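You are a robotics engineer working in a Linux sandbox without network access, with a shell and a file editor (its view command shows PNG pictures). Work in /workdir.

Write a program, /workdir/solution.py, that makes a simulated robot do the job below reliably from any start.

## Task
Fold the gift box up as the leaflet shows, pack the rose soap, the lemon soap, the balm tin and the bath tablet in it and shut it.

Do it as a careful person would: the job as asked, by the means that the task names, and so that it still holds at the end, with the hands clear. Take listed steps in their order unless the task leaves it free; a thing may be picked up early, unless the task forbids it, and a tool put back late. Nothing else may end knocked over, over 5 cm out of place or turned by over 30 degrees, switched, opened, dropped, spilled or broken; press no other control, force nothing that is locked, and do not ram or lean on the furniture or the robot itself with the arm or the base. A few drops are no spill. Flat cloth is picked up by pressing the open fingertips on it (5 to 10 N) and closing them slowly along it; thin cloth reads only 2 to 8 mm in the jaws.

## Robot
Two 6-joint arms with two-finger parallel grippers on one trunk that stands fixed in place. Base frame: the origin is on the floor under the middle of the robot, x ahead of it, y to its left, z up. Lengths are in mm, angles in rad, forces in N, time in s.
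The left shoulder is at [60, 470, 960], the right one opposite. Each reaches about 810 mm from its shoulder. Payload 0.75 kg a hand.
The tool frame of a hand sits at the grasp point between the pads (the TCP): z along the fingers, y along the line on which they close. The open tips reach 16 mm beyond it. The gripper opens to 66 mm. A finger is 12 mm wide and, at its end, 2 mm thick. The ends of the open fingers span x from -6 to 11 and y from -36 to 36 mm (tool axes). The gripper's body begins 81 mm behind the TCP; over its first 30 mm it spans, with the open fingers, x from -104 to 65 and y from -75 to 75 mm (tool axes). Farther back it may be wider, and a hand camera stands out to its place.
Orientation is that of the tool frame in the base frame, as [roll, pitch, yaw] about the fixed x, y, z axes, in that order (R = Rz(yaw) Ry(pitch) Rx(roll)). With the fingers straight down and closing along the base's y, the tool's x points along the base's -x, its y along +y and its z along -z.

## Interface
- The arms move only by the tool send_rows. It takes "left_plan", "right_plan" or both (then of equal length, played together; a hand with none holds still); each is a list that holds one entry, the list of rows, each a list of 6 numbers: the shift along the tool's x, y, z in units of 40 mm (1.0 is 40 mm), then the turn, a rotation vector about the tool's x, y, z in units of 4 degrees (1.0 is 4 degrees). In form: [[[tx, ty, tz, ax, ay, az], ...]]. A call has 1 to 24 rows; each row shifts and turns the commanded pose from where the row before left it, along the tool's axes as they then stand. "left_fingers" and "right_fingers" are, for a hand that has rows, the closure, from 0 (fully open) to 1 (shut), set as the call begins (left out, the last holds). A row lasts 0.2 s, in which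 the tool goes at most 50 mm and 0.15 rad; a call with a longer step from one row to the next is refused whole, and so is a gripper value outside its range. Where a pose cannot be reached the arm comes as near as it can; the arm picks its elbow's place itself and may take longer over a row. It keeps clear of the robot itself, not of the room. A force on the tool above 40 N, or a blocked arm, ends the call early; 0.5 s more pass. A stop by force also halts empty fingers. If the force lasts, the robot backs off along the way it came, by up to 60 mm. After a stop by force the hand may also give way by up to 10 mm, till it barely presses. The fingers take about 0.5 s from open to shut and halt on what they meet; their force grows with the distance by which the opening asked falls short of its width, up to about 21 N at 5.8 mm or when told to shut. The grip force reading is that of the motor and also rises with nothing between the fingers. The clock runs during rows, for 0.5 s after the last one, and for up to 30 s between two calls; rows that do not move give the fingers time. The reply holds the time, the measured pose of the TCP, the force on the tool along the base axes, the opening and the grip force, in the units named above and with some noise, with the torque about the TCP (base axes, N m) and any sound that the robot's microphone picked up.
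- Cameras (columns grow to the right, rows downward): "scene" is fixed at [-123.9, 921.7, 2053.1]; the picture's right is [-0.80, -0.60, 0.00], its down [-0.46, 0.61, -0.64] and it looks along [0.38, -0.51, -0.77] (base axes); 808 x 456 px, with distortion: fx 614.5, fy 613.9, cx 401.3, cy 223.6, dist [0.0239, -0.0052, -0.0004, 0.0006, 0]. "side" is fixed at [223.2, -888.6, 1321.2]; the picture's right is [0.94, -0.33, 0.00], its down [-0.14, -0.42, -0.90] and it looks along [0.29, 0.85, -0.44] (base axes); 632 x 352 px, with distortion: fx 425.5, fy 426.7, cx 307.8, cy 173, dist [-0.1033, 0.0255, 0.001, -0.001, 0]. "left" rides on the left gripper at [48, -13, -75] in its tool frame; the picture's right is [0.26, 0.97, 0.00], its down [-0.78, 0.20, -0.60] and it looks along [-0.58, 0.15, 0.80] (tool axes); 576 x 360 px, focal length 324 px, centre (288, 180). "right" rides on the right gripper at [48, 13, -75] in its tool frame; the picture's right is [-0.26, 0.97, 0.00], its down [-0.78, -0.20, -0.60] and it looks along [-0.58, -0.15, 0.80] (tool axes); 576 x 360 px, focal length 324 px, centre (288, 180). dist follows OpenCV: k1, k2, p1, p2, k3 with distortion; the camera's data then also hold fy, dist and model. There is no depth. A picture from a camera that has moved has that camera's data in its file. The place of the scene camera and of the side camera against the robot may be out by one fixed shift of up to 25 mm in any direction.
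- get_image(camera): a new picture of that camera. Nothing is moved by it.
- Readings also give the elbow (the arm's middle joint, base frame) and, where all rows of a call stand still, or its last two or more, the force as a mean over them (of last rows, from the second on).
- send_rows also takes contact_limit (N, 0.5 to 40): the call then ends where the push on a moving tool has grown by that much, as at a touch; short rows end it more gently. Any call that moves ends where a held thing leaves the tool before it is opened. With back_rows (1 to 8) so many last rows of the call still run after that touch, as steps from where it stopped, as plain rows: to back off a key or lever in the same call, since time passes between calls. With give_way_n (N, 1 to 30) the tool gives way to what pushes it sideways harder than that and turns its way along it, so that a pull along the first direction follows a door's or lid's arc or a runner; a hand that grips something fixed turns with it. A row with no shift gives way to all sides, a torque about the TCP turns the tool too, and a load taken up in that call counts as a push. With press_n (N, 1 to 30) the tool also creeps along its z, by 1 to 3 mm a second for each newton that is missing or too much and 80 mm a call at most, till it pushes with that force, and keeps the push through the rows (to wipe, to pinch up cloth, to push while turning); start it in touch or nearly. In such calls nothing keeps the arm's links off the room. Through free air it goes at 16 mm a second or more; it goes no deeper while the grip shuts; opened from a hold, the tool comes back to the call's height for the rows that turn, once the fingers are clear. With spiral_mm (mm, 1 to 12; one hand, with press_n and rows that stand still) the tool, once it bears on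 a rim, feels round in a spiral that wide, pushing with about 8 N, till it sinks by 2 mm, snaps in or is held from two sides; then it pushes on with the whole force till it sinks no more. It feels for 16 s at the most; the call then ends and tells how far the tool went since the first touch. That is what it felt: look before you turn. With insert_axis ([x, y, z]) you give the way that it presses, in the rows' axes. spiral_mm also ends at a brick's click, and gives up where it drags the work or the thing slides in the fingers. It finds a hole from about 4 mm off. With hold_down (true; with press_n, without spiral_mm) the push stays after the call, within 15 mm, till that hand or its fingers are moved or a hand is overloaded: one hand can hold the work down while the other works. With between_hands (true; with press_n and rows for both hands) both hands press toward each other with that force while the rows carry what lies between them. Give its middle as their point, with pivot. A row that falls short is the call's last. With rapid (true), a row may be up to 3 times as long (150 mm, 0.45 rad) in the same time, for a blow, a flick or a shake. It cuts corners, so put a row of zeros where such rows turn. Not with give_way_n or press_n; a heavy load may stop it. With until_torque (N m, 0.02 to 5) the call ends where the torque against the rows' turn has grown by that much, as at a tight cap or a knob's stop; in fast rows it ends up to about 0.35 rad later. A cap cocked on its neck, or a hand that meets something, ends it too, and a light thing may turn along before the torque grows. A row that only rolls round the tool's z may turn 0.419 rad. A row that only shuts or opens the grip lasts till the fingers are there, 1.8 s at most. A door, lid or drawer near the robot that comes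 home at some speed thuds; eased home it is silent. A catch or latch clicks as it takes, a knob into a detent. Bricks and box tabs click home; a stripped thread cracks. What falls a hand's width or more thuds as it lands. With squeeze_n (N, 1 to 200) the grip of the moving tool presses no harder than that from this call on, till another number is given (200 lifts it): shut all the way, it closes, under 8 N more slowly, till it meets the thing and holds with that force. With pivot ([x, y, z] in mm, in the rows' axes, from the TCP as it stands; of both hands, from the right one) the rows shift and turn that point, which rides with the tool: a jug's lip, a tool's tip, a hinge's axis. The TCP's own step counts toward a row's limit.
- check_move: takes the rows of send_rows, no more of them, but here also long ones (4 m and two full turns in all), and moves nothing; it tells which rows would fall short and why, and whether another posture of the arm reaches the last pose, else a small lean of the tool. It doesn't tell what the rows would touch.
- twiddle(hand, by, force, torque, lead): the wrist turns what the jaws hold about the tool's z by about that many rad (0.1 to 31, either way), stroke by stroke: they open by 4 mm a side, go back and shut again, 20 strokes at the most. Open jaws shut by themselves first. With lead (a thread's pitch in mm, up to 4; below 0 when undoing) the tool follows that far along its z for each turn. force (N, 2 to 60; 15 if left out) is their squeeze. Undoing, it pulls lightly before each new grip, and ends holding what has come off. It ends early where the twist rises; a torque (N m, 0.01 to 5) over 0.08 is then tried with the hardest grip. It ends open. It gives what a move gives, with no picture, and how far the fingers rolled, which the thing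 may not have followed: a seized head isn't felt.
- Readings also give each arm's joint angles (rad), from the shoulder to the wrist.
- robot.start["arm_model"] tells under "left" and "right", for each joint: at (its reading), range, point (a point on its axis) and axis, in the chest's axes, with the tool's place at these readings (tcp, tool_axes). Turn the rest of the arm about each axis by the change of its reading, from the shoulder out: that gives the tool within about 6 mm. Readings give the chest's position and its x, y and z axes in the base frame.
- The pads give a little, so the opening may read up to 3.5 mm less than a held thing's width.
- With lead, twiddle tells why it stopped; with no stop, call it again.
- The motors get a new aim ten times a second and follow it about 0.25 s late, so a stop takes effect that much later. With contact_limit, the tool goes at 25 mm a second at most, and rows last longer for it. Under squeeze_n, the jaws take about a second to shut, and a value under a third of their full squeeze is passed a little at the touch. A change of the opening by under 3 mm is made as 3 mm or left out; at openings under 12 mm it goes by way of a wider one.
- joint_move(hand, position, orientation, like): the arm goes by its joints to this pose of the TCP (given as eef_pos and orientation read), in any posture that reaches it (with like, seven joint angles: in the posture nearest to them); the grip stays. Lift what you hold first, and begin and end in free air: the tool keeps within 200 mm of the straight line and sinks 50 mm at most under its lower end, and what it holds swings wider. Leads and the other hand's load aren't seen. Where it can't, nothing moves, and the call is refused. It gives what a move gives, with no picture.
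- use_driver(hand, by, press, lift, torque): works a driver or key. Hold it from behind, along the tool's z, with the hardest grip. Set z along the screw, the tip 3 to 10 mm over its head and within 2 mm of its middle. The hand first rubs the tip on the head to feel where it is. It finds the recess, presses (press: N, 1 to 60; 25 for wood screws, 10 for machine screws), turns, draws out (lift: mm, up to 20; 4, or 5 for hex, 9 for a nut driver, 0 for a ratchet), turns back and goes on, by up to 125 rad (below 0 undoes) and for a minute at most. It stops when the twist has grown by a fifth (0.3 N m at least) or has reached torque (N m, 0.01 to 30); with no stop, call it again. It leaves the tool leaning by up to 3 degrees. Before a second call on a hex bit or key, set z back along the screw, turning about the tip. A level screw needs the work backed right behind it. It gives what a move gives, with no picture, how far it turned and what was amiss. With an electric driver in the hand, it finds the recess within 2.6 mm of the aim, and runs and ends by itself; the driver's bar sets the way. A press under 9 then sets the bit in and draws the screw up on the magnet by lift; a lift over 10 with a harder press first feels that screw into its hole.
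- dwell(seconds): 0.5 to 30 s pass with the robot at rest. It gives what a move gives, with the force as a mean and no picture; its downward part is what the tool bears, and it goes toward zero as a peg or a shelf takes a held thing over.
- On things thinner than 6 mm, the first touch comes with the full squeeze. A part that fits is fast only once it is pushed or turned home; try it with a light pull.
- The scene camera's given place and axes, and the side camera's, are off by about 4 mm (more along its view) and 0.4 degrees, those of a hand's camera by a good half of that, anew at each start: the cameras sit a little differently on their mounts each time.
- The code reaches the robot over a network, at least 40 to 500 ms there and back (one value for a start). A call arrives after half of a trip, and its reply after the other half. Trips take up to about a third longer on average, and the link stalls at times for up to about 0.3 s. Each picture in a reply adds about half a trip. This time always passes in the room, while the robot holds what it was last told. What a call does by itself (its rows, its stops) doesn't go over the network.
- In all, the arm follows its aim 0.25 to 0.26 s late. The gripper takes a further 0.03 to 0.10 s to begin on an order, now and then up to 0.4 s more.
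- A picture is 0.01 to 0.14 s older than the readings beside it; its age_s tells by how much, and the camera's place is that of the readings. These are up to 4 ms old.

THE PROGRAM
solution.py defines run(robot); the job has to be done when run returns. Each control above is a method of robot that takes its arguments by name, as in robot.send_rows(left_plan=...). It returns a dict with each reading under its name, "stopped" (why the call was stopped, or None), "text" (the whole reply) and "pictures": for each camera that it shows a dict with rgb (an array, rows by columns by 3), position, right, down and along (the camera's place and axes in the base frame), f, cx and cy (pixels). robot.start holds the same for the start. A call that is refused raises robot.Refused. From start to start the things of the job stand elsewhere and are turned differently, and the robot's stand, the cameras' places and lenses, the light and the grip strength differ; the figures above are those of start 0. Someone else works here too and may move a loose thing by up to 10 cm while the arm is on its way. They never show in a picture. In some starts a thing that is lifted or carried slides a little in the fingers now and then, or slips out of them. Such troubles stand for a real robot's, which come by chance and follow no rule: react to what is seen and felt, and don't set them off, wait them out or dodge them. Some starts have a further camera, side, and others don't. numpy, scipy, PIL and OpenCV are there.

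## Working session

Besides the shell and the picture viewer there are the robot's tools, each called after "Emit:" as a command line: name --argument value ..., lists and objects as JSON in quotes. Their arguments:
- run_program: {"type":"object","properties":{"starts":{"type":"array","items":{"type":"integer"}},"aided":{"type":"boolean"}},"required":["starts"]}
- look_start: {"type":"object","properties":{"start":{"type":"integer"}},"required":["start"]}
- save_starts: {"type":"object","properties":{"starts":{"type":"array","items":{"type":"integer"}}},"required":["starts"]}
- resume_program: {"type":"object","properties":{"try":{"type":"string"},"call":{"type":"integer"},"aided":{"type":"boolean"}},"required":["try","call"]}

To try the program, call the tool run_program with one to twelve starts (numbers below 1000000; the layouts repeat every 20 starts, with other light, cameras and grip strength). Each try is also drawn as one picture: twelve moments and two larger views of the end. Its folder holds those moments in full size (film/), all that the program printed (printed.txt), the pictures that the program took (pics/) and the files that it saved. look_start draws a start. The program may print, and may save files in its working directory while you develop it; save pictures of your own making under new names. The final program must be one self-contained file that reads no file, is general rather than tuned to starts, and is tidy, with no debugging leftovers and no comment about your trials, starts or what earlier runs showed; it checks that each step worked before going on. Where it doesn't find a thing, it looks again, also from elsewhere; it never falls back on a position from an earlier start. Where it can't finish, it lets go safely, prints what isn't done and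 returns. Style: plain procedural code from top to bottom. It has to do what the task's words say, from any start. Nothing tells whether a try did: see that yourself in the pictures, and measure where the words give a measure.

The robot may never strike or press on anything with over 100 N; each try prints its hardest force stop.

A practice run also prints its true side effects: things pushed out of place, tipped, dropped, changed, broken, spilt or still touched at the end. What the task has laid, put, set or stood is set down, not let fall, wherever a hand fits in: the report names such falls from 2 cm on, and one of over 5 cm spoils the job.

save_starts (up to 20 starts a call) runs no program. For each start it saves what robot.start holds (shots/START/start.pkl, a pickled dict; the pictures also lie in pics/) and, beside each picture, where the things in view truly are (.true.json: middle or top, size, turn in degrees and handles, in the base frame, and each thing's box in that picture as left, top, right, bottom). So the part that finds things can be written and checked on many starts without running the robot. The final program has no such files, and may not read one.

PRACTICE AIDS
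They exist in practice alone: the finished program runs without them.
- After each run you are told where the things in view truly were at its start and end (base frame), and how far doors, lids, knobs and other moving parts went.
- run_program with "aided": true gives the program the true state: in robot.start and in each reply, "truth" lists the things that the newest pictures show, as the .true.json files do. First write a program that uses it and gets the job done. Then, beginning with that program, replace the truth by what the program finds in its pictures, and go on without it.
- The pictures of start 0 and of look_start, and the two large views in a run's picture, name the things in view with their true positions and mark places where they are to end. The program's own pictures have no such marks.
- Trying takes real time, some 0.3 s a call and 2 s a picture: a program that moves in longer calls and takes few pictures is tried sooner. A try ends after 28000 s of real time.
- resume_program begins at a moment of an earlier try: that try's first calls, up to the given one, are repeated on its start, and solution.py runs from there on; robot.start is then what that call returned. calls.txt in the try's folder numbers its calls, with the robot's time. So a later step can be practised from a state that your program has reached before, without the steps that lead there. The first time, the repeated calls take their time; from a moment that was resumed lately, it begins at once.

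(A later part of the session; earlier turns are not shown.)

```bash
cd /workdir && cat src/1_core.py src/4_things.py
```

```text
"""Fold the gift box as its leaflet shows, pack the four toiletries in it and shut it.

One Kalman filter holds the arms' and cameras' errors, the box's place and the angle of every crease.
It is fed by matching a model of the card to pictures. All folding moves are given in the box's frame:
origin on the counter under the middle of the base, y toward the front wall, x away from the robot.
Lengths are in mm, forces in N, crease and tool angles in degrees.
"""
from types import SimpleNamespace

import cv2
import numpy as np
from scipy.spatial.transform import Rotation

HANDS = ('left', 'right')
OTHER = {'left': 'right', 'right': 'left'}
SIDE = {'left': 1, 'right': -1}
X, Y, Z = np.eye(3)
NONE = np.zeros(3)
world = SimpleNamespace()


class Failed(Exception):
    """A step did not work."""


# ---------------------------------------------------------------- geometry

def rot(vector):
    return cv2.Rodrigues(np.array(vector, float))[0]


def rotvec(R):
    return Rotation.from_matrix(R).as_rotvec()


def turn(axis, degrees):
    return rot(np.radians(degrees) * axis)


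def aim(heading, tilt, roll=0):
    """Fingers down, swung by tilt toward heading, then rolled about themselves."""
    return turn(Z, heading) @ turn(Y, 180 - tilt) @ turn(Z, roll)


def unit(degrees):
    return np.array([np.cos(np.radians(degrees)), np.sin(np.radians(degrees))])


# ---------------------------------------------------------------- the arms

JOINT_AXES = np.array([-Z, Y, Y, -Z, Y, -Z])
REAL_JOINTS = [0, 1, 3, 4, 5, 6]
STIFFNESS = np.array([56, 245, 160, 48, 80, 32])              # N m per rad
SAG = np.array([0, 2.8, 2.8, 9, 5, 0]) / 1000                 # rad per N m of weight
FRICTION = np.array([5.1, 2.5, 3.3, 2, 3, 5.5]) / 1000        # rad by which a moving joint trails
LOAD_FRICTION = np.array([0, 1.4, 1.7, 4, 0, 0]) / 1000       # and more per N m of weight
FULL_WIDTH = 66
TIP = 17


def read_pose(reply, hand):
    return np.array(reply[hand + '_eef_pos'], float), Rotation.from_euler('xyz', reply[hand + '_orientation']).as_matrix()


def picture_axes(picture):
    return np.array([picture['right'], picture['down'], picture['along']], float).T


def new_arm(start, hand):
    model = start['arm_model'][hand]
    points = np.array([model['point'][i] for i in REAL_JOINTS] + [model['tcp']])
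    points[0] = points[1]
    R, links, limits = np.eye(3), [], []
    for axis, i, link in zip(JOINT_AXES, REAL_JOINTS, np.diff(points, axis=0)):
        sense = np.sign(R @ axis @ model['axis'][i])
        R = R @ rot(axis * sense * model['at'][i])
        links.append(R.T @ link)
        limits.append(sorted(sense * np.array(model['range'][i])))
    p, R = read_pose(start, hand)
    picture = start['pictures'][hand]
    arm = SimpleNamespace(shoulder=points[0] + start['chest position'], links=np.array(links), limits=np.array(limits),
                          camera_place=R.T @ (picture['position'] - p), camera_axes=R.T @ picture_axes(picture),
                          sent=(p, R), wanted=(p, R), force=NONE, drift=np.zeros(6), width=FULL_WIDTH)
    arm.q = inverse(arm, p, R)[0]
    return arm


def forward(arm, q):
    """The tool's place and axes, and each joint's place and axis."""
    R, p, points, axes = np.eye(3), arm.shoulder, [], []
    for angle, axis, link in zip(q, JOINT_AXES, arm.links):
        points.append(p)
        axes.append(R @ axis)
        R = R @ rot(axis * angle)
        p = p + R @ link
    return p, R, np.array(points), np.array(axes)


def inverse(arm, p, R):
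    """Joint angles for a tool pose, and how much room they leave (below zero: out of reach)."""
    upper, fore = np.linalg.norm(arm.links[1]), arm.links[2, 2] + arm.links[3, 2]
    wrist = p - R[:, 2] * (arm.links[4, 2] + arm.links[5, 2]) - arm.shoulder
    span = np.linalg.norm(wrist)
    bend = np.arccos(np.clip((span ** 2 - upper ** 2 - fore ** 2) / (2 * upper * fore), -1, 1))
    lean = np.arccos(wrist[2] / span) - np.arctan2(fore * np.sin(bend), upper + fore * np.cos(bend))
    crank = np.arctan2(arm.links[1, 0], arm.links[1, 2])
    waist = -np.arctan2(wrist[1], wrist[0])
    M = rot(-Y * (lean + bend)) @ rot(Z * waist) @ R
    q = np.array([waist, lean - crank, bend + crank,
                  -np.arctan2(M[1, 2], M[0, 2]), np.arccos(np.clip(M[2, 2], -1, 1)), -np.arctan2(M[2, 1], -M[2, 0])])
    return q, min((q - arm.limits[:, 0]).min(), (arm.limits[:, 1] - q).min(), q[4] - 0.15, (upper + fore - span - 4) / 150)


def true_pose(hand, q, state=None):
    """Where the tool really is when the motors stand at q."""
    state = world.state if state is None else state
    error = state[PART[hand]]
    p, R = forward(world.arms[hand], q + error[:6] + state[PART['sway']])[:2]
    return p + error[6:9], R


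def motor_angles(hand, p, R):
    error = world.state[PART[hand]]
    q, room = inverse(world.arms[hand], p - error[6:9], R)
    return q - error[:6], room


def command(arm, q, drift, lever, force):
    """The pose to ask for so that the soft joints come to rest at q and push with force at the tool point lever."""
    p, R, points, axes = forward(arm, q)
    centres = [(points[1] + points[2]) / 2, (points[2] + points[4]) / 2, p + R @ (-15, 0, -90)]
    weight = np.zeros(6)
    for centre, newtons, last in zip(centres, (8.8, 7.8, 8.3), (2, 3, 6)):
        weight[:last] += np.sum(np.cross(centre - points, -newtons * Z) * axes, 1)[:last] / 1000
    push = np.sum(np.cross(p + R @ lever - points, force) * axes, 1) / 1000
    return forward(arm, q - SAG * weight + drift * (FRICTION + LOAD_FRICTION * np.abs(weight)) + push / STIFFNESS)[:2]


def tip_lever(finger, width):
    """The end of finger -1 or +1, or the middle between both ends (0), in the tool's frame."""
    return np.array([0, finger * width / 2, TIP])


def above_stand(p, R, width):
    """Raises a commanded pose where a fingertip would dip toward the robot's own stand."""
    tips = [p + R @ tip_lever(finger, width) for finger in (-1, 1)]
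    return p + max(0, *(841 - 0.75 * max(x - 176, 0) - z for x, _, z in tips)) * Z, R


def plan(hand, stops, finger, width, step):
    """Commands that lead a fingertip straight through the stops (place, orientation, force)."""
    arm = world.arms[hand]
    q, drift, opening, force, commands = arm.q, arm.drift, arm.width, arm.force, []
    p, R = true_pose(hand, q)
    p = p + R @ tip_lever(finger, opening)
    for p_end, R_end, force_end in stops:
        q_start, (q_end, room) = q, motor_angles(hand, p_end - R_end @ tip_lever(finger, width), R_end)
        if room < -0.02:
            raise Failed(f'the {hand} hand cannot reach {np.round(p_end)}')
        count = 1 + int(max(np.linalg.norm(p_end - p) / step, np.abs(q_end - q).max() / 0.1, np.linalg.norm(force_end - force) / 6))
        for share in np.linspace(0, 1, count + 1)[1:]:
            opening += np.clip(width - opening, -22, 22)
            lever, blend = tip_lever(finger, opening), q_start + share * (q_end - q_start)
            R = true_pose(hand, blend)[1]
            straight, room = motor_angles(hand, p + share * (p_end - p) - R @ lever, R)
            q_next = straight if room > -0.02 else blend
            drift, q = np.clip(drift + (q_next - q) / 0.002, -1, 1), q_next
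            commands.append(above_stand(*command(arm, q, drift, lever, force + share * (force_end - force)), opening))
        p, force = p_end, force_end
    return commands, dict(q=q, drift=drift, force=force, width=width, wanted=commands[-1])


def rows_for(arm, commands):
    rows, (p, R) = [], arm.sent
    for p_next, R_next in commands:
        swing = rotvec(R.T @ R_next)
        count = 1 + int(max(np.linalg.norm(p_next - p) / 48, np.linalg.norm(swing) / 0.145))
        for i in range(count):
            shift = (R @ rot(swing * i / count)).T @ (p_next - p) / count
            rows.append([*(shift / 40).tolist(), *(np.degrees(swing) / count / 4).tolist()])
        p, R = p_next, R_next
    arm.sent = p, R
    return rows


def take_over(hand):
    """Holds the hand where it is, so that the pose from which the next rows start is known exactly."""
    arm = world.arms[hand]
    p, R = arm.sent = command(arm, inverse(arm, *read_pose(world.reply, hand))[0], np.zeros(6), NONE, NONE)
    try:
        world.robot.joint_move(hand=hand, position=p.tolist(), orientation=Rotation.from_matrix(R).as_euler('xyz').tolist(),
                               like=world.reply[hand + '_joint angles'])
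    except world.robot.Refused:
        pass


def play(commands, rest=0, **options):
    """Sends each hand's commands. Tells whether they ran to their end."""
    rows = {hand: rows_for(world.arms[hand], commands[hand]) for hand in commands}
    count = max(map(len, rows.values())) + rest
    for first in range(0, count, 24):
        plans = {hand + '_plan': [(rows[hand] + [[0] * 6] * count)[first:min(first + 24, count)]] for hand in rows}
        reply = world.reply = world.robot.send_rows(**plans, **options)
        world.clicks += reply['text'].count('click')
        if reply['stopped'] or 'out of reach' in reply['text']:
            for hand in HANDS if reply['stopped'] else rows:
                take_over(hand)
            return False
    return True


def perform(commands, rest, slip_ends=False, **options):
    """Plays commands, going on where the robot only stopped because card shifted in the fingers."""
    done = play(commands, rest, **options)
    if not done and not slip_ends and 'held thing' in str(world.reply['stopped']):
        options.pop('squeeze_n', None)
        done = play({hand: [world.arms[hand].wanted] for hand in HANDS}, rest, **options)
    if not done:
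        for hand, arm in world.arms.items():
            arm.q, arm.force = inverse(arm, *read_pose(world.reply, hand))[0], NONE
        raise Failed(f"a hand was stopped ({world.reply['stopped'] or 'out of reach'})")


def fingers(hand, width):
    return {hand + '_fingers': float(np.clip(1 - width / FULL_WIDTH, 0, 1))}


def move(hand, stops, finger=0, width=None, step=25, rest=0, brace=None, **options):
    """Leads a fingertip through the stops; the other hand meanwhile goes through the stops in brace."""
    width = world.arms[hand].width if width is None else width
    if width != world.arms[hand].width:
        options |= fingers(hand, width)
    plans = {hand: plan(hand, stops, finger, width, step)}
    if brace:
        plans[OTHER[hand]] = plan(OTHER[hand], brace, 0, world.arms[OTHER[hand]].width, step)
    for h in plans:
        vars(world.arms[h]).update(plans[h][1])
    perform({h: plans[h][0] for h in plans}, rest, **options)


def grip(hand, width, rest=3, **options):
    """Sets the opening with the arm at rest and returns what it reads."""
    world.arms[hand].width = width
    perform({hand: []}, rest, **fingers(hand, width), **options)
    return world.reply[hand + '_opening']


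def box_frame():
    x, y, z, yaw = world.state[PART['box']]
    return turn(Z, yaw), np.array([x, y, z])


def at(place, R, force=NONE):
    """A stop given in the box's frame."""
    axes, origin = box_frame()
    return origin + axes @ place, axes @ R, axes @ force


def in_box(p):
    axes, origin = box_frame()
    return axes.T @ (p - origin)


def here(hand, shift=NONE, force=NONE):
    """The stop where the hand was last sent, with a shift and a force along the box's axes."""
    p, R = true_pose(hand, world.arms[hand].q)
    return p + TIP * R[:, 2] + box_frame()[0] @ shift, R, box_frame()[0] @ force


def felt_tip(hand, finger=0):
    """Where a fingertip has got to, in the box's frame."""
    p, R = true_pose(hand, inverse(world.arms[hand], *read_pose(world.reply, hand))[0])
    return in_box(p + R @ tip_lever(finger, world.reply[hand + '_opening']))


def reachable(hand, stop, room=0.03):
    return motor_angles(hand, stop[0] - TIP * stop[1][:, 2], stop[1])[1] > room


# ---------------------------------------------------------------- the toiletries and the counter

# Hue and its tolerance, least saturation, and the length and width of the coloured part without its rounded edges.
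THINGS = {'rose soap': (334, 30, 0.06, 51, 35), 'lemon soap': (55, 14, 0.17, 49.5, 34),
          'balm tin': (220, 14, 0.22, 33, 33), 'bath tablet': (281, 28, 0.13, 40, 40)}
THING_HEIGHT = 18


def washed_out(shot):
    return (shot.rgb.min(2) > 190) & (shot.rgb.max(2) > 245)


def coloured(shot, name, margin=0):
    """The pixels that have a thing's colour once the picture's greys are made grey, and the glare that they enclose."""
    hue, tolerance, least = THINGS[name][:3]
    grey = shot.rgb[(shot.card < 0) & (np.ptp(shot.rgb, axis=2) < 0.18 * shot.light) & ~washed_out(shot)]
    balance = np.median(grey / grey.mean(1, keepdims=True), 0) if len(grey) > 500 else 1
    rgb = cv2.GaussianBlur(shot.rgb, (0, 0), 0.8 * (shot.name in HANDS) + 0.01) / 255
    hsv = cv2.cvtColor(np.float32(np.where(rgb > 0.985, 1, np.minimum(rgb / balance, 1))), cv2.COLOR_RGB2HSV)
    mask = (np.abs((hsv[..., 0] - hue + 180) % 360 - 180) < tolerance) & (hsv[..., 1] > least + margin) & (hsv[..., 2] > 0.2)
    patches, hulls = cv2.morphologyEx(np.uint8(mask), cv2.MORPH_OPEN, np.ones((2, 2))), np.zeros(mask.shape, np.uint8)
    joint = np.ones((21 if shot.name in HANDS else 5,) * 2)
    for contour in cv2.findContours(cv2.dilate(patches, joint), cv2.RETR_EXTERNAL, cv2.CHAIN_APPROX_SIMPLE)[0]:
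        cv2.fillConvexPoly(hulls, cv2.convexHull(contour), 1)
    return mask | (cv2.erode(hulls, joint) > 0) & washed_out(shot)


def shows(shot, pixels, points):
    return sample(np.float32(pixels), project(shot, shot.camera, points)) > 0.5


def spot(shot, name, middle, reach):
    """Where a thing lies within reach of a point on the counter: its place and the heading of its length, or None."""
    (length, width), cell = THINGS[name][3:], 1 if reach < 200 else 2
    grid, contours = counter_grid(middle, reach, cell), []
    for margin in (0, 0.06, 0.12):  # the stricter ones leave out the tint that a thing casts on the counter
        pixels = coloured(shot, name, margin)
        mask = shows(shot, pixels, grid + THING_HEIGHT * Z)
        if name != 'balm tin':  # the others are coloured down to the counter
            mask &= shows(shot, pixels, grid + Z)
        mask = cv2.morphologyEx(np.uint8(mask), cv2.MORPH_OPEN, np.ones((3, 3)))
        mask = cv2.morphologyEx(mask, cv2.MORPH_CLOSE, np.ones((1 + 12 // cell,) * 2))
        contours += cv2.findContours(mask, cv2.RETR_EXTERNAL, cv2.CHAIN_APPROX_NONE)[0]
    best = (0.3 if shot.name in HANDS else 0.6, None)
    for contour in contours:
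        points = grid[contour[:, 0, 1], contour[:, 0, 0], :2].astype(np.float32)
        centre, (a, b), heading = cv2.minAreaRect(points)
        area = cv2.contourArea(points) / (length * width * (0.95 if length > width else 0.785))
        misfit = abs(max(a, b) / length - 1) + abs(min(a, b) / width - 1) + abs(area - 1) / 2
        if misfit < best[0] and 0 < centre[0] - world.edge < 305:
            best = (misfit, (np.array([*centre, middle[2]]), heading + 90 * (a < b) if length > width else None))
    return best[1]


def postures(name):
    """Points round a thing's coloured part as it lies, stands on its side and stands on its end, its top then facing x."""
    length, width = THINGS[name][3:]
    rim = [unit(a) for a in range(0, 360, 20)] if length == width else [(1, 1), (1, -1), (-1, -1), (-1, 1)]
    body = np.array([(u, v, w) for u, v in rim for w in ((1,) if name == 'balm tin' else (1, -1))]) * (length, width, THING_HEIGHT) / 2
    return body + THING_HEIGHT / 2 * Z, body[:, (2, 0, 1)] + girth(name) / 2 * Z, body[:, (2, 1, 0)] + max(length, girth(name)) / 2 * Z


def spot_standing(shots, name, middle, reach):
    """Where the pictures show a thing standing on its edge rather than lying: its place and the heading that it faces, or None."""
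    grid, views = counter_grid(middle, reach, 1.5), []

    def outline(eye, points):  # as the camera sees them against the counter
        return cv2.convexHull(np.float32(eye + (points - eye) * (middle[2] - eye[2]) / (points[:, 2:] - eye[2]))[:, :2].copy())

    def match(eye, patch, points):
        place = middle
        for _ in range(3):
            model = outline(eye, place + points)
            place = place + np.r_[(patch.min(0) + patch.max(0) - model.min(0) - model.max(0))[0], 0] * 0.45
        common = cv2.intersectConvexConvex(patch, model)[0]
        return common / (cv2.contourArea(patch) + cv2.contourArea(model) - common), *place

    for shot in shots:
        mask = cv2.morphologyEx(np.uint8(shows(shot, coloured(shot, name), grid)), cv2.MORPH_OPEN, np.ones((3, 3)))
        patches = [outline(shot.camera[0], grid[contour[:, 0, 1], contour[:, 0, 0]])
                   for contour in cv2.findContours(mask, cv2.RETR_EXTERNAL, cv2.CHAIN_APPROX_SIMPLE)[0]]
        patches = [patch for patch in patches if 250 < cv2.contourArea(patch) < 7000]
        if patches:
            views.append((shot.camera[0], patches))
    best = (0.7, None)
    for heading in range(0, 360, 10) if views else ():
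        R = turn(Z, heading)
        for standing, points in enumerate(postures(name)):
            fits = np.array([max(match(eye, patch, points @ R.T) for patch in patches) for eye, patches in views])
            overlap, place = fits[:, 0].mean() - np.ptp(fits[:, 1:], axis=0).max() / 200, fits[:, 1:].mean(0)
            turned_away = name == 'balm tin' and any((eye - place) @ R[:, 0] < 0 for eye, _ in views)
            score = (overlap - 0.02) * (not turned_away) if standing else overlap * len(views) / len(shots)
            if score > best[0] and 0 < place[0] - world.edge < 305:
                best = (score, (place, heading) if standing else None)
    return best[1]


def find_edge(shots):
    """The x of the counter's front edge, where its speckled stone begins."""
    grid = counter_grid(box_frame()[1] - (160, 0, 0), 330, 2)[125:200]
    votes = np.zeros(len(grid))
    for shot in shots:
        pixels = project(shot, camera_pose(shot, world.state), grid)
        light, card = sample(shot.light, pixels), sample(shot.card, pixels)
        speckle = cv2.blur(np.abs(np.diff(light, axis=1, prepend=0)), (9, 1)) / (light + 20)
        for i in range(7, len(grid) - 7):
            stone, floor = slice(i, i + 6), slice(i - 7, i - 1)
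            votes[i] += np.sum((card[stone].mean(0) < -0.6) & (card[floor].max(0) < 0.5) & (light[floor].min(0) > 0)
                               & (speckle[stone].min(0) > 1.5 * np.median(speckle[floor], 0))
                               & (light[i:i + 2].mean(0) > 1.12 * light[i - 3:i - 1].mean(0)))
    if votes.max() < 20:
        raise Failed("the counter's edge was not found")
    return grid[np.argmax(votes), 0, 0] - 1


def glance(name):
    shot = take_picture(name)
    shot.camera = camera_pose(shot, world.state)
    return shot


def on_counter(x, y):
    return np.array([x, y, box_frame()[1][2]])


def find_things(names, y):
    """Notes where things lie, looking along the counter with the left hand's camera, first at y, and with the scene camera."""
    missing, shots = list(names), []
    for camera, shift in (('left', 0), ('scene', 0), ('left', 120), ('left', -150), ('left', -300), ('scene', 0)):
        middle = on_counter(world.edge + 130, np.clip(y + shift, -150, 520))
        if camera == 'left':
            travel('left', viewpoint('left', in_box(middle), aim(heading_to('left', in_box(middle)), 15), 320), 170, width=FULL_WIDTH)
        else:
            park('left', 700)
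        shots.append(glance(camera))
        for name in list(missing):
            found = spot(shots[-1], name, middle, 400)
            if found:
                world.things[name] = found
                missing.remove(name)
        if not missing:
            return
    for name in missing:
        sightings = (spot_standing([shot], name, on_counter(world.edge + 130, 150), 450) for shot in shots)
        if not any(seen and lay_flat(name, seen[0]) for seen in sightings):
            raise Failed(f'the {name} was not found')


def girth(name):
    return 36 if 'soap' in name else 41.5


def thing_stop(place, heading, lean, height):
    """The left hand's stop at a thing whose length points along heading, with the fingertips at a height over its underside."""
    R = turn(Z, heading - 90) @ turn(X, -lean) @ aim(0, 0, 90)
    return place + (height - low_corner(R)[2]) * Z + 8 * R[:, 2] * (1, 1, 0), R, NONE


def finger_room(name, heading):
    """How far the open fingers round a thing stay from the other things and from what stands at the back of the counter."""
    place, across = world.things[name][0], np.r_[unit(heading + 90), 0]
    gaps = [np.linalg.norm(place + side * across - world.things[other][0]) - 30 for other in THINGS if other != name for side in (-32, 32)]
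    return min(*gaps, world.edge + 275 - place[0] - 62 * abs(across[0]))


def grasp_for(name, goal):
    """The heading and the least lean at which the left hand reaches both a thing and its goal."""
    place, heading = world.things[name]
    if heading is None:
        headings = sorted(range(90, 191, 20), key=lambda h: -min(finger_room(name, h), 0))[:3]
    else:
        headings = sorted(heading % 180 + np.array([0, -180, 180]), key=lambda h: abs(h - 100))
    for lean in range(8, 40, 4):
        for heading in headings:
            if all(reachable('left', thing_stop(*where, lean, height), 0.08) for where in ((place, heading), goal) for height in (3, 70)):
                return heading, lean
    raise Failed(f'the {name} is out of reach')


def lay_flat(name, place):
    """Looks at a place from several sides and, if the thing stands there on its edge, tips it over. Tells whether it did."""
    shots = []
    for heading in (-85, -40, 5, 50):
        travel('left', viewpoint('left', in_box(place), aim(heading, 15), 240), 150, width=FULL_WIDTH)
        shots.append(glance('left'))
    seen = spot_standing(shots, name, place, 110)
    if not seen:
        return False
    place, facing = seen

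    def room(way):
        landing = place + 45 * way
        return min(landing[0] - world.edge, world.edge + 300 - landing[0], np.abs(in_box(landing)).max() - 70,
                   *(np.linalg.norm(landing - world.things[other][0]) - 20 for other in world.things if other != name))

    back = -np.r_[unit(facing), 0]
    way = back if name == 'balm tin' else max((back, -back), key=room)  # the tin is to lie with its label up
    if place[0] + 60 * way[0] < world.edge:
        raise Failed(f"the {name} stands too near the counter's edge")
    world.things[name] = place, facing + 90
    heading, lean = grasp_for(name, (place, 90))
    travel('left', thing_stop(place - 32 * way, heading, lean, 70), 110, width=0)
    move('left', [thing_stop(place + along * way, heading, lean, height) for along, height in ((-32, 27), (14, 27), (4, 70))], step=5)
    world.things[name] = place + 30 * way, facing + 90 if 'soap' in name else None
    return True


def pick(name, goal):
    """Takes a thing in the left hand, looking at it from just above first. Returns how it is held, or None if it is not."""
    for ahead, height in ((25, 75), (10, 110), (40, 85)):
        place, (heading, lean) = world.things[name][0], grasp_for(name, goal)
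        travel('left', thing_stop(place + ahead * np.r_[unit(heading), 0], heading, lean, height), 90, width=FULL_WIDTH)
        shot = glance('left')
        found = spot(shot, name, place, 130)
        if (not found or spot_standing([shot], name, place, 130)) and lay_flat(name, found[0] if found else place):
            return None
        if not found:
            find_things([name], place[1])
            continue
        world.things[name] = found
        if np.linalg.norm(found[0] - place) < 20:
            break
    else:
        travel('left', thing_stop(world.things[name][0], *grasp_for(name, goal), 75), 90)
    place, (heading, lean) = world.things[name][0], grasp_for(name, goal)
    size = girth(name)
    move('left', [thing_stop(place, heading, lean, height) for height in (70, 35, 3)], width=size + 20, step=12, rest=1)
    if abs(grip('left', 0, 5, squeeze_n=10) - size + 1) < 5:
        return place, heading, lean
    grip('left', FULL_WIDTH, squeeze_n=200)
    move('left', [thing_stop(place, heading, lean, 60)])
    lay_flat(name, place)
    return None


def shift_thing(name, goal, clearance):
    """Tries once to set a thing down at goal (place, heading), carrying it no higher than it must, and notes where it ends."""
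    held = pick(name, goal)
    if not held:
        return
    (place, heading, lean), size = held, world.reply['left_opening']
    way = [thing_stop(place, heading, lean, 3 + clearance), thing_stop(*goal, lean, 3 + clearance - (goal[0] - place)[2]),
           thing_stop(*goal, lean, 14), thing_stop(*goal, lean, 2)]
    try:
        move('left', way, step=20, rest=1, slip_ends=True)
        landed = felt_tip('left')[2] < in_box(way[-1][0])[2] + 11
    except Failed:
        landed = False
    kept = world.reply['left_opening'] > size - 8
    if kept and not landed:
        move('left', [here('left', clearance * Z), way[0], thing_stop(place, heading, lean, 2)], step=12, rest=1)
    grip('left', min(size + 16, FULL_WIDTH), squeeze_n=200)
    move('left', [here('left', 60 * Z)])
    if kept and landed:
        world.things[name] = goal[0], None if world.things[name][1] is None else goal[1]
    else:
        find_things([name], (place + goal[0])[1] / 2)


def clear_things(line):
    """Puts the things that lie where the box is to be folded beyond a line on the left."""
    spots = [on_counter(world.edge + x, line + y) for x, y in ((200, 25), (160, 80), (120, 25), (45, 25), (80, 80), (160, 25), (82, 25))]
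    for _ in range(12):
        in_the_way = [name for name in THINGS if world.things[name][0][1] < line]
        if not in_the_way:
            park('left')
            return
        name = max(in_the_way, key=lambda name: world.things[name][0][1])
        others = np.array([world.things[other][0] for other in THINGS if other != name])
        shift_thing(name, (max(spots, key=lambda p: min(np.linalg.norm(others - p, axis=1).min(), 60)), 90), 27)
    raise Failed('no room could be made for folding')
```

```bash
cd /workdir && cat src/3_survey.py src/7_run.py src/6_lid.py
```

```text
# ---------------------------------------------------------------- getting about and looking round

def travel(hand, stop, height, finger=0, width=None):
    """Goes up to a height over the counter, across, and down to a stop."""
    level = box_frame()[1][2] + height
    now = here(hand)
    stops = [(np.r_[p[:2], level], R, NONE) for p, R, _ in (now, stop) if p[2] < level - 5]
    stops = [s for s in stops if reachable(hand, s, 0)]
    move(hand, stops + [stop], finger, width, step=45)


def presses(hand):
    return world.arms[hand].force.any()


def park(hand, y=430):
    place = np.array([270, y * SIDE[hand], COUNTER_HEIGHT + 230])
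    if np.linalg.norm(here(hand)[0] - place) > 30:
        travel(hand, (place, aim(0, 0), NONE), 170, width=FULL_WIDTH)


def make_way_for(hand):
    if not presses(OTHER[hand]):
        park(OTHER[hand])


def viewpoint(hand, target, R, distance):
    """A stop from which the hand's camera sees a point of the box's frame above the fingertips, drawn in till it is in reach."""
    arm = world.arms[hand]
    p, R, force = at(target - R @ (arm.camera_place + distance * np.array([-0.42, 0.13 * SIDE[hand], 0.9]) - TIP * Z), R)
    for _ in range(40):
        if reachable(hand, (p, R), 0.1):
            break
        inward = (arm.shoulder - p) * (1, 1, 0)
        p = p + 8 * inward / np.linalg.norm(inward)
    return p, R, force


def view(hand, target, R, distance=230, height=110, **options):
    make_way_for(hand)
    travel(hand, viewpoint(hand, target, R, distance), height, width=FULL_WIDTH)
    return look(hand, **options)


def overview(guesses=({},)):
    """Looks for the box with the scene camera, moving the free hands farther out of its way if need be."""
    unsettle(10, 5, 8)
    for y in (430, 700):
        for hand in HANDS:
            if not presses(hand):
                park(hand, y)
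        if look('scene', guesses):
            return


def heading_to(hand, target):
    """The direction from a shoulder to a point, in the box's frame."""
    x, y, _ = target - in_box(world.arms[hand].shoulder)
    return np.degrees(np.arctan2(y, x))


def find_blank():
    for attempt in range(3):
        shot = take_picture('scene')
        result = fit(shot, search(shot, world.state, 400, range(-45, 46, 3)), world.cov, 8)
        if trusted(result) and result.hits > 200:
            world.state, world.cov = result.state, result.cov
            return
        for hand in HANDS:
            travel(hand, (np.array([200, (520 + 100 * attempt) * SIDE[hand], COUNTER_HEIGHT + 260]), aim(30 * SIDE[hand], 0), NONE), 200)
    raise Failed('the flat box was not found')


def calibrate(hand):
    """Learns an arm's errors from several views of the flat blank."""
    shots, side = [], SIDE[hand]
    views = [((-20, -20), 0, 5, 0, 330), ((-40, 60), -25, 25, 90, 290), ((-40, -60), -25, 25, -80, 290), ((-30, 40), 10, 0, -40, 250),
             ((-40, -120), -10, 35, -60, 300), ((-40, 0), 0, 15, 60, 300)]
    for (x, y), swing, tilt, roll, distance in views:
        target = np.array([x, y, 0])
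        R = aim(heading_to(hand, target) + swing * side, tilt, roll * side)
        shot = view(hand, target, R, distance, 150, reach=(60, 30, 20)[min(len(shots), 2)])
        if shot:
            shots.append(shot)
        if len(shots) == 4:
            calibrate_mount(hand, shots)
            return shots
    raise Failed(f'the {hand} camera did not make out the flat box')


def begin(robot):
    world.robot, world.reply, world.clicks, world.things, world.locked = robot, robot.start, 0, {}, {}
    world.arms = {hand: new_arm(robot.start, hand) for hand in HANDS}
    world.state, world.cov = np.zeros(len(SPREAD)), np.diag(SPREAD ** 2)
    world.state[PART['box']] = 450, 0, COUNTER_HEIGHT, 0
    for hand in HANDS:
        take_over(hand)


def survey():
    find_blank()
    world.edge = find_edge(calibrate('left') + calibrate('right'))
    park('right')
    look('scene')
    find_things(THINGS, box_frame()[1][1] + 280)


# ---------------------------------------------------------------- the job

SLOTS_IN_TRAY = {'lemon soap': (-30, -32), 'rose soap': (30, -32), 'balm tin': (-30, 27), 'bath tablet': (30, 27)}


def seen_in_tray(shot, name):
    """The points (x, y) of the tray, a square millimetre each, at which a thing's top shows."""
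    axes, origin = box_frame()
    grid = counter_grid((3 + THING_HEIGHT) * Z, 72, 1)
    points = origin + grid @ axes.T
    beside = np.linalg.norm((points - world.things[name][0])[..., :2], axis=2) < 24
    mask = shows(shot, coloured(shot, name), points) | beside & shows(shot, washed_out(shot), points)
    return grid[cv2.morphologyEx(np.uint8(mask), cv2.MORPH_OPEN, np.ones((5, 5))) > 0][:, :2]


def free_slot(name, taken):
    """The place nearest to a thing's own slot that leaves room for it and the fingers."""
    half = np.array([girth(name) / 2 + 11, max(THINGS[name][3], girth(name)) / 2 + 2])
    slots = counter_grid(NONE, 40, 2)[..., :2].reshape(-1, 2)
    slots = slots[np.abs(slots[:, 0]) <= 34]
    return min(slots, key=lambda slot: (np.abs(taken - slot) < half).all(1).sum() + np.linalg.norm(slot - SLOTS_IN_TRAY[name]))


def pack():
    let_go('left')
    for _ in range(12):
        unsettle(1, 1)
        shot = observe('left', NONE, aim(-90, 8, -90), 250)
        packed = {name: seen_in_tray(shot, name) for name in SLOTS_IN_TRAY}
        loose = [name for name in packed if len(packed[name]) < 0.25 * THINGS[name][3] * THINGS[name][4]]
        if not loose:
            return
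        slot = free_slot(loose[0], np.vstack(list(packed.values())))
        shift_thing(loose[0], (at((*slot, 3), np.eye(3))[0], 90 + world.state[PART['box']][3]), 50)
    raise Failed('not everything is in the box')


def withdraw():
    """Opens both hands and takes them away from the box."""
    for hand in HANDS:
        try:
            settle(hand)
            p, R, _ = here(hand)
            move(hand, [(p, R, NONE)])
            if world.reply[hand + '_opening'] > world.arms[hand].width + 0.8:
                grip(hand, min(world.reply[hand + '_opening'] + 24, FULL_WIDTH), squeeze_n=200)
            if in_box(p)[2] < 150:
                move(hand, [(p - 40 * R[:, 2] + rise * Z, R, NONE) for rise in (0, 40)], step=12)
            park(hand)
        except (Failed, world.robot.Refused):
            continue


# What is to be done; the y to which the box is shifted for it and by how much it may be off; and how it is done.
STEPS = [
    ('finding everything', None, survey, ()),
    ('making room', None, clear_things, (265,)),
    ('the near side', None, fold_side, ('near', -1)),
    ('the far side', (-72, 12), fold_side, ('far', 1)),
    ('the back ears', (-75, 25), fold_ears, ('right', -1)),
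    ('the front ears', (-38, 12), fold_ears, ('left', 1)),
    ('the front wall', (-38, 22), fold_front, ()),
    ('the back wall', (-45, 16), fold_back, ()),
    ('the near wing', (-45, 25), fold_wing, (-1,)),
    ('the far wing', (-45, 25), fold_wing, (1,)),
    ('the flap', (-45, 30), fold_flap, ()),
    ('packing', (40, 15), pack, ()),
    ('shutting', (40, 25), shut, ()),
]


def do(place, step, arguments, attempts=3):
    """Runs one step, starting it afresh after a mishap. Returns what went wrong last, or None if it worked."""
    trouble = None
    for attempt in range(attempts):
        try:
            if attempt and step is not survey:
                overview()
            if place:
                y, slack = place
                carry((np.clip(390, world.edge + (90 if y > 0 else 50), world.edge + 140), y), slack)
            step(*arguments)
            return None
        except (Failed, world.robot.Refused) as error:
            trouble = error
            withdraw()
    return trouble


def run(robot):
    begin(robot)
    for number, (_, *step) in enumerate(STEPS):
        trouble = do(*step)
        if trouble:
            print(f'Stopped, since {trouble}. Not done:', ', '.join(name for name, *_ in STEPS[number:]))
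            return
    withdraw()
    print('The box is folded, packed and shut.')
# ---------------------------------------------------------------- the lid

def lid_frame(back, lid):
    """The middle of the lid's crease, and axes across the lid, along it and out of its inner face."""
    cos, sin = unit(back + lid)
    return np.r_[0, (-81.5, 1.5) + 43.2 * unit(180 - back)], np.array([X, (0, -cos, sin), (0, sin, cos)]).T


def lid_stop(lid_angles, place, R, force=NONE):
    """A stop whose place and force are given along the lid's axes."""
    origin, axes = lid_frame(*lid_angles)
    return at(origin + axes @ place, R, axes @ force)


def lid_angles():
    return angle('back'), angle('lid')


def hold_tray():
    hold_down('left', np.array([0, 0, 3]), aim(-90, 30))


def observe_lid(guesses=({},)):
    origin, axes = lid_frame(*lid_angles())
    observe('right', origin + axes @ (0, 115, 0), aim(90, 0, 0), 250, guesses)


def lift_lid():
    """Presses a finger's pad against the flat flap's edge and leads that edge up round the lid's crease."""
    R, length, push = aim(90, 12, 90), 187.3, 7
    finger, rim = np.sign(-R[1, 1]), np.array([0, -312, -low_corner(R)[2]])
    travel('right', at(rim + (0, -8, 25), R), 80, finger, 30)
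    move('right', [at(rim + (0, -8, 3), R), at(rim + (0, -8, -1), R, -8 * Z), at(rim - 8 * Y, R, -3 * Z), at(rim + 2 * Y, R, 3 * (Y - Z))],
         finger, step=4)
    move('right', [at(rim, R, push * Y - 3 * Z)], finger, step=4, rest=1, brace=braced('left', push * Y))
    crease = rim + (length + np.clip((felt_tip('right', finger) - rim)[1], -5, 5)) * Y

    def arc(degrees, effort=1, clear=0):
        cos, sin = unit(degrees)
        along, normal = np.array([0, -cos, sin]), np.array([0, sin, cos])
        force = np.interp(degrees, (0, 17, 45), (0, 1, 0.5)) * normal - push * along - 3 * max(0, 1 - degrees / 10) * Z
        return crease + (length + clear) * along, R, effort * force

    for low, high in ((0, 6), (6, 20), (20, 40), (40, 55)):
        move('right', [at(*arc(a)) for a in np.linspace(low, high, 7)[1:]], finger, step=6, brace=braced('left', arc(high)[2]))
        if (felt_tip('right', finger) - arc(high)[0])[1] > 14:
            settle('right')
            move('right', [here('right'), here('right', (0, -10, 30))], step=10, brace=braced('left', NONE))
            break
    else:
        move('right', [at(*arc(55, 0.3)), at(*arc(43, 0, 6)), at(*arc(27, 0, 14))], finger, step=6, brace=braced('left', NONE))
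    unsettle()
    expect({'lid': 0.55 * (high - 10)}, 10)


def raise_back():
    """Takes hold of the lifted lid and draws the back wall up by it."""
    def stop(back, lid, pull=0, along=162):
        return lid_stop((back, lid), (0, along, 0), aim(90, np.clip(90 - back - lid, -5, 40), 90), pull * Y)

    travel('right', stop(0, 4, 0, 210), 170, -1, 60)
    move('right', [stop(0, lid, 0, 160) for lid in (4, 20, 35, 55)], -1, step=15)
    move('right', [stop(0, 55)], 0, 0, rest=3)
    move('right', [stop(*a) for a in ((0, 55, 4), (15, 55, 7), (30, 50, 6), (45, 45, 6), (60, 40, 6), (45, 30), (28, 25))], step=8)
    grip('right', FULL_WIDTH)
    move('right', [stop(28, 25, 0, 215)])
    unsettle()
    expect({'back': 28, 'lid': 18}, 8)


def fold_back():
    hold_tray()
    for _ in range(6):
        observe_lid([{'back': back, 'lid': lid} for back, lid in ((0, 0), (0, 10), (0, 22), (15, 20), (28, 18))])
        if angle('back') > 18:
            return
        if sum(lid_angles()) > 9:
            raise_back()
        else:
            lift_lid()
    raise Failed('the back wall would not rise')


def twist_wing(s):
    """Pinches a wing from beyond the lid's end and turns it in round its crease."""
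    lid = lid_angles()

    def stop(degrees, along=115):
        out, up = 22 * unit(degrees)
        return lid_stop(lid, (s * (72 + out), along, up), aim(90, 90 - sum(lid), 90 - s * degrees))

    start = angle(WINGS[s])
    travel('right', stop(start, 215), 200, width=FULL_WIDTH)
    move('right', [stop(start)], step=15)
    grip('right', 0)
    move('right', [stop(degrees) for degrees in (*np.linspace(start, 110, 10), 95, 80, 68, 55)], step=8)
    grip('right', 24)
    move('right', [stop(55, 200)])
    unsettle()
    expect({WINGS[s]: 52})


def crush_wing(s):
    """Pushes a wing over and squeezes it flat onto the lid, so that it springs back to a right angle."""
    lid, start = lid_angles(), angle(WINGS[s])

    def pose(roll):
        return aim(90, 90 - sum(lid), 90 - s * (roll - 180))

    def stop(degrees, roll, push, off=1.5, along=114):
        out, up = 29 * unit(degrees) + off * unit(degrees - 90) - 8 * unit(roll)
        return lid_stop(lid, (s * (72 + out), along, up), pose(roll), s * push * unit(degrees + 90)[0] * X)

    finger = np.sign(pose(180)[:, 1] @ lid_frame(*lid)[1][:, 2])
    travel('right', stop(start, 118, 0, 14, 205), 200, finger, FULL_WIDTH)
    move('right', [stop(start, 118, 0, 14)], finger, step=15)
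    move('right', [stop(degrees, 118, push) for degrees, push in zip(np.linspace(start, 100, 4), (0, 3, 5, 6))] + [stop(118, 122, 6)],
         finger, step=5, brace=braced('left', -8 * s * X))
    grip('right', 0, 5, squeeze_n=10)
    move('right', [lid_stop(lid, (42 * s, 114, 2), pose(150)), lid_stop(lid, (47 * s, 114, 2), pose(178))], step=5, rest=1,
         brace=braced('left', NONE))
    grip('right', 0, squeeze_n=200)
    grip('right', 30)
    move('right', [lid_stop(lid, (47 * s, 205, 2), pose(178))])
    unsettle()
    expect({WINGS[s]: 90})


WINGS = {-1: 'near wing', 1: 'far wing'}


def fold_wing(s):
    hold_tray()
    for attempt in range(6):
        observe_lid(each(WINGS[s], (0, 30, 52, 75, 92)))
        if stands(WINGS[s], 86 - attempt):
            return
        (twist_wing if angle(WINGS[s]) < 40 else crush_wing)(s)
    raise Failed(f'the {WINGS[s]} would not stay in')


def twist_flap():
    """Pinches the flap and turns it in round its crease."""
    rest = lid_angles()
    low = (rest[0] - 6, max(rest[1] - 6, 38 - rest[0]))

    def stop(lid, degrees, off=0):
        origin, axes = lid_frame(*lid)
        R = turn(X, 90 - sum(lid) - degrees) @ turn(Y, -35) @ aim(90, 0, 90)
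        return at(origin + axes @ np.r_[-5, (153.3, 0) + 12 * unit(degrees)] - off * R[:, 2], R)

    start = angle('flap')
    travel('right', stop(rest, start, 58), 200, width=FULL_WIDTH)
    move('right', [stop(rest, start)], step=15)
    grip('right', 0)
    move('right', [stop(low, degrees) for degrees in (*np.linspace(start, 110, 10)[1:], 95, 80)] + [stop(rest, 55)], step=8)
    grip('right', 40)
    move('right', [stop(rest, 55, 58)])
    unsettle()
    expect({'flap': 54})


def fold_flap():
    hold_tray()
    for _ in range(4):
        observe_lid(each('flap', (0, 30, 55)))
        if stands('flap', 42):
            return
        twist_flap()
    raise Failed('the flap would not stay in')


# ---------------------------------------------------------------- shutting

def push_stop(back, lid, push=0, along=75, off=1.5):
    """The right hand's stop with both fingertips against the lid's outer face."""
    origin, axes = lid_frame(back, lid)
    R = aim(90, 50, 0)
    return at(origin + axes @ (0, along, -off) + R[:, 0] * np.interp(back + lid, (130, 150), (5.5, -8.5)), R, push * axes[:, 2])


def tuck_stop(lid, along, pad, push=0, pull=0, off=1.5):
    """The left hand's stop with its back finger on the lid's outer face, meeting it at the angle pad."""
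    return lid_stop((88, lid), (0, along, -off), aim(-90, pad + lid - 182, -90), np.array([0, -pull, push]))


def raise_lid():
    """Pushes the lid up and over while the left hand holds the front wall down."""
    back, lid = lid_angles()
    hold_down('left', np.array([0, 79, 44]), aim(-90, 45), 14)
    travel('right', push_stop(back, lid, 0, 205, 30), 230, width=50)
    move('right', [push_stop(back, lid, 0, along, off) for along, off in ((150, 28), (85, 14), (85, 1.5))], step=12)
    if np.linalg.norm(felt_tip('right') - in_box(here('right')[0])) > 22:
        raise Failed('the hand did not get under the lid')
    way = ((40, 28, 1, 82), (55, 34, 1.5, 78), (70, 40, 2, 75), (82, 44, 2, 75), (90, 48, 2.5, 75), (91, 55, 3, 75))
    move('right', [push_stop(max(b, back), max(l, min(lid, 55)), push, along) for b, l, push, along in way], step=7)
    move('right', [(*push_stop(90, 56)[:2], -3.5 * Z)])
    settle('left')
    move('left', [here('left'), here('left', (0, 0, 5)), here('left', (0, 30, 22)), here('left', (0, 80, 65))], step=15)


def tuck_lid():
    """Takes the lid over with the left hand, steers the flap in behind the front wall and presses the lid down."""
    def backstop(force):
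        return [at((0, -86, 34), aim(90, 60, 0), force * Y)]

    move('left', [at((0, 140, 170), aim(-90, 35, -90)), tuck_stop(57, 135, 160, off=25)], -1, FULL_WIDTH, step=20)
    move('left', [tuck_stop(57, 135, 160), tuck_stop(65, 135, 150, 1.5)], -1, step=6)
    move('right', [push_stop(90, 57, 0, 60, 15), at((0, -105, 70), aim(90, 60, 0)), at((0, -100, 34), aim(90, 60, 0))] + backstop(0), step=10)
    move('left', [tuck_stop(67, 135, 115, 1.5)], -1, step=6)
    move('left', [tuck_stop(67, 135, 115, 1.5)], -1, 47, rest=1)
    move('left', [tuck_stop(67, 122, 115, 1.5, 4)], -1, step=4, brace=backstop(2.5))
    pull = 7
    for lid, push in ((67, 1.5), (70, 1.5), (76, 2), (81, 2.5), (85, 2.5)):  # the flap is kept some 6 mm inside the wall
        stop = tuck_stop(lid, 110, 115, push, pull)
        move('left', [stop], -1, step=4, brace=backstop(0.65 * pull))
        bend = (felt_tip('right') - in_box(backstop(0)[0][0]) - felt_tip('left', -1) + in_box(stop[0]))[1]
        pull = np.clip(pull + 0.45 * (6 - bend), 2, 11)
    move('left', [tuck_stop(86, 111, 110, 3), tuck_stop(86, 111, 96, 3)], -1, step=4, brace=backstop(0))
    move('left', [tuck_stop(88, 110, 90, 4)], -1, step=4, rest=1)
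    move('left', [tuck_stop(86, 110, 90, off=off) for off in (4, 60)], -1, step=8, brace=[at((0, -125, 60), aim(90, 60, 0))])
    unsettle(8, 3)


def press_lid():
    """Presses the lid home with one fingertip till the other meets the front wall's top, so that it ends flush."""
    hold_down('left', np.array([0, 64, 46]), aim(-60, 0), 14)
    let_go('left')


def shut():
    states = [dict(back=88, lid=lid, flap=89) for lid in (91, 85)] + [dict(back=b, lid=l, flap=55) for b, l in ((45, 40), (15, 20))]
    observe_lid([{}] + states)
    for _ in range(6):
        tucked = sum(lid_angles()) > 160
        if tucked:
            press_lid()
        else:
            raise_lid()
            tuck_lid()
        expect(states[0], 6)
        shot = observe('left', (0, 40, 40), aim(-90, 10), 260, states)
        if tucked and sum(lid_angles()) > 176.5 and shot.misfit < 0.18:
            return
    raise Failed('the lid would not stay shut')
```

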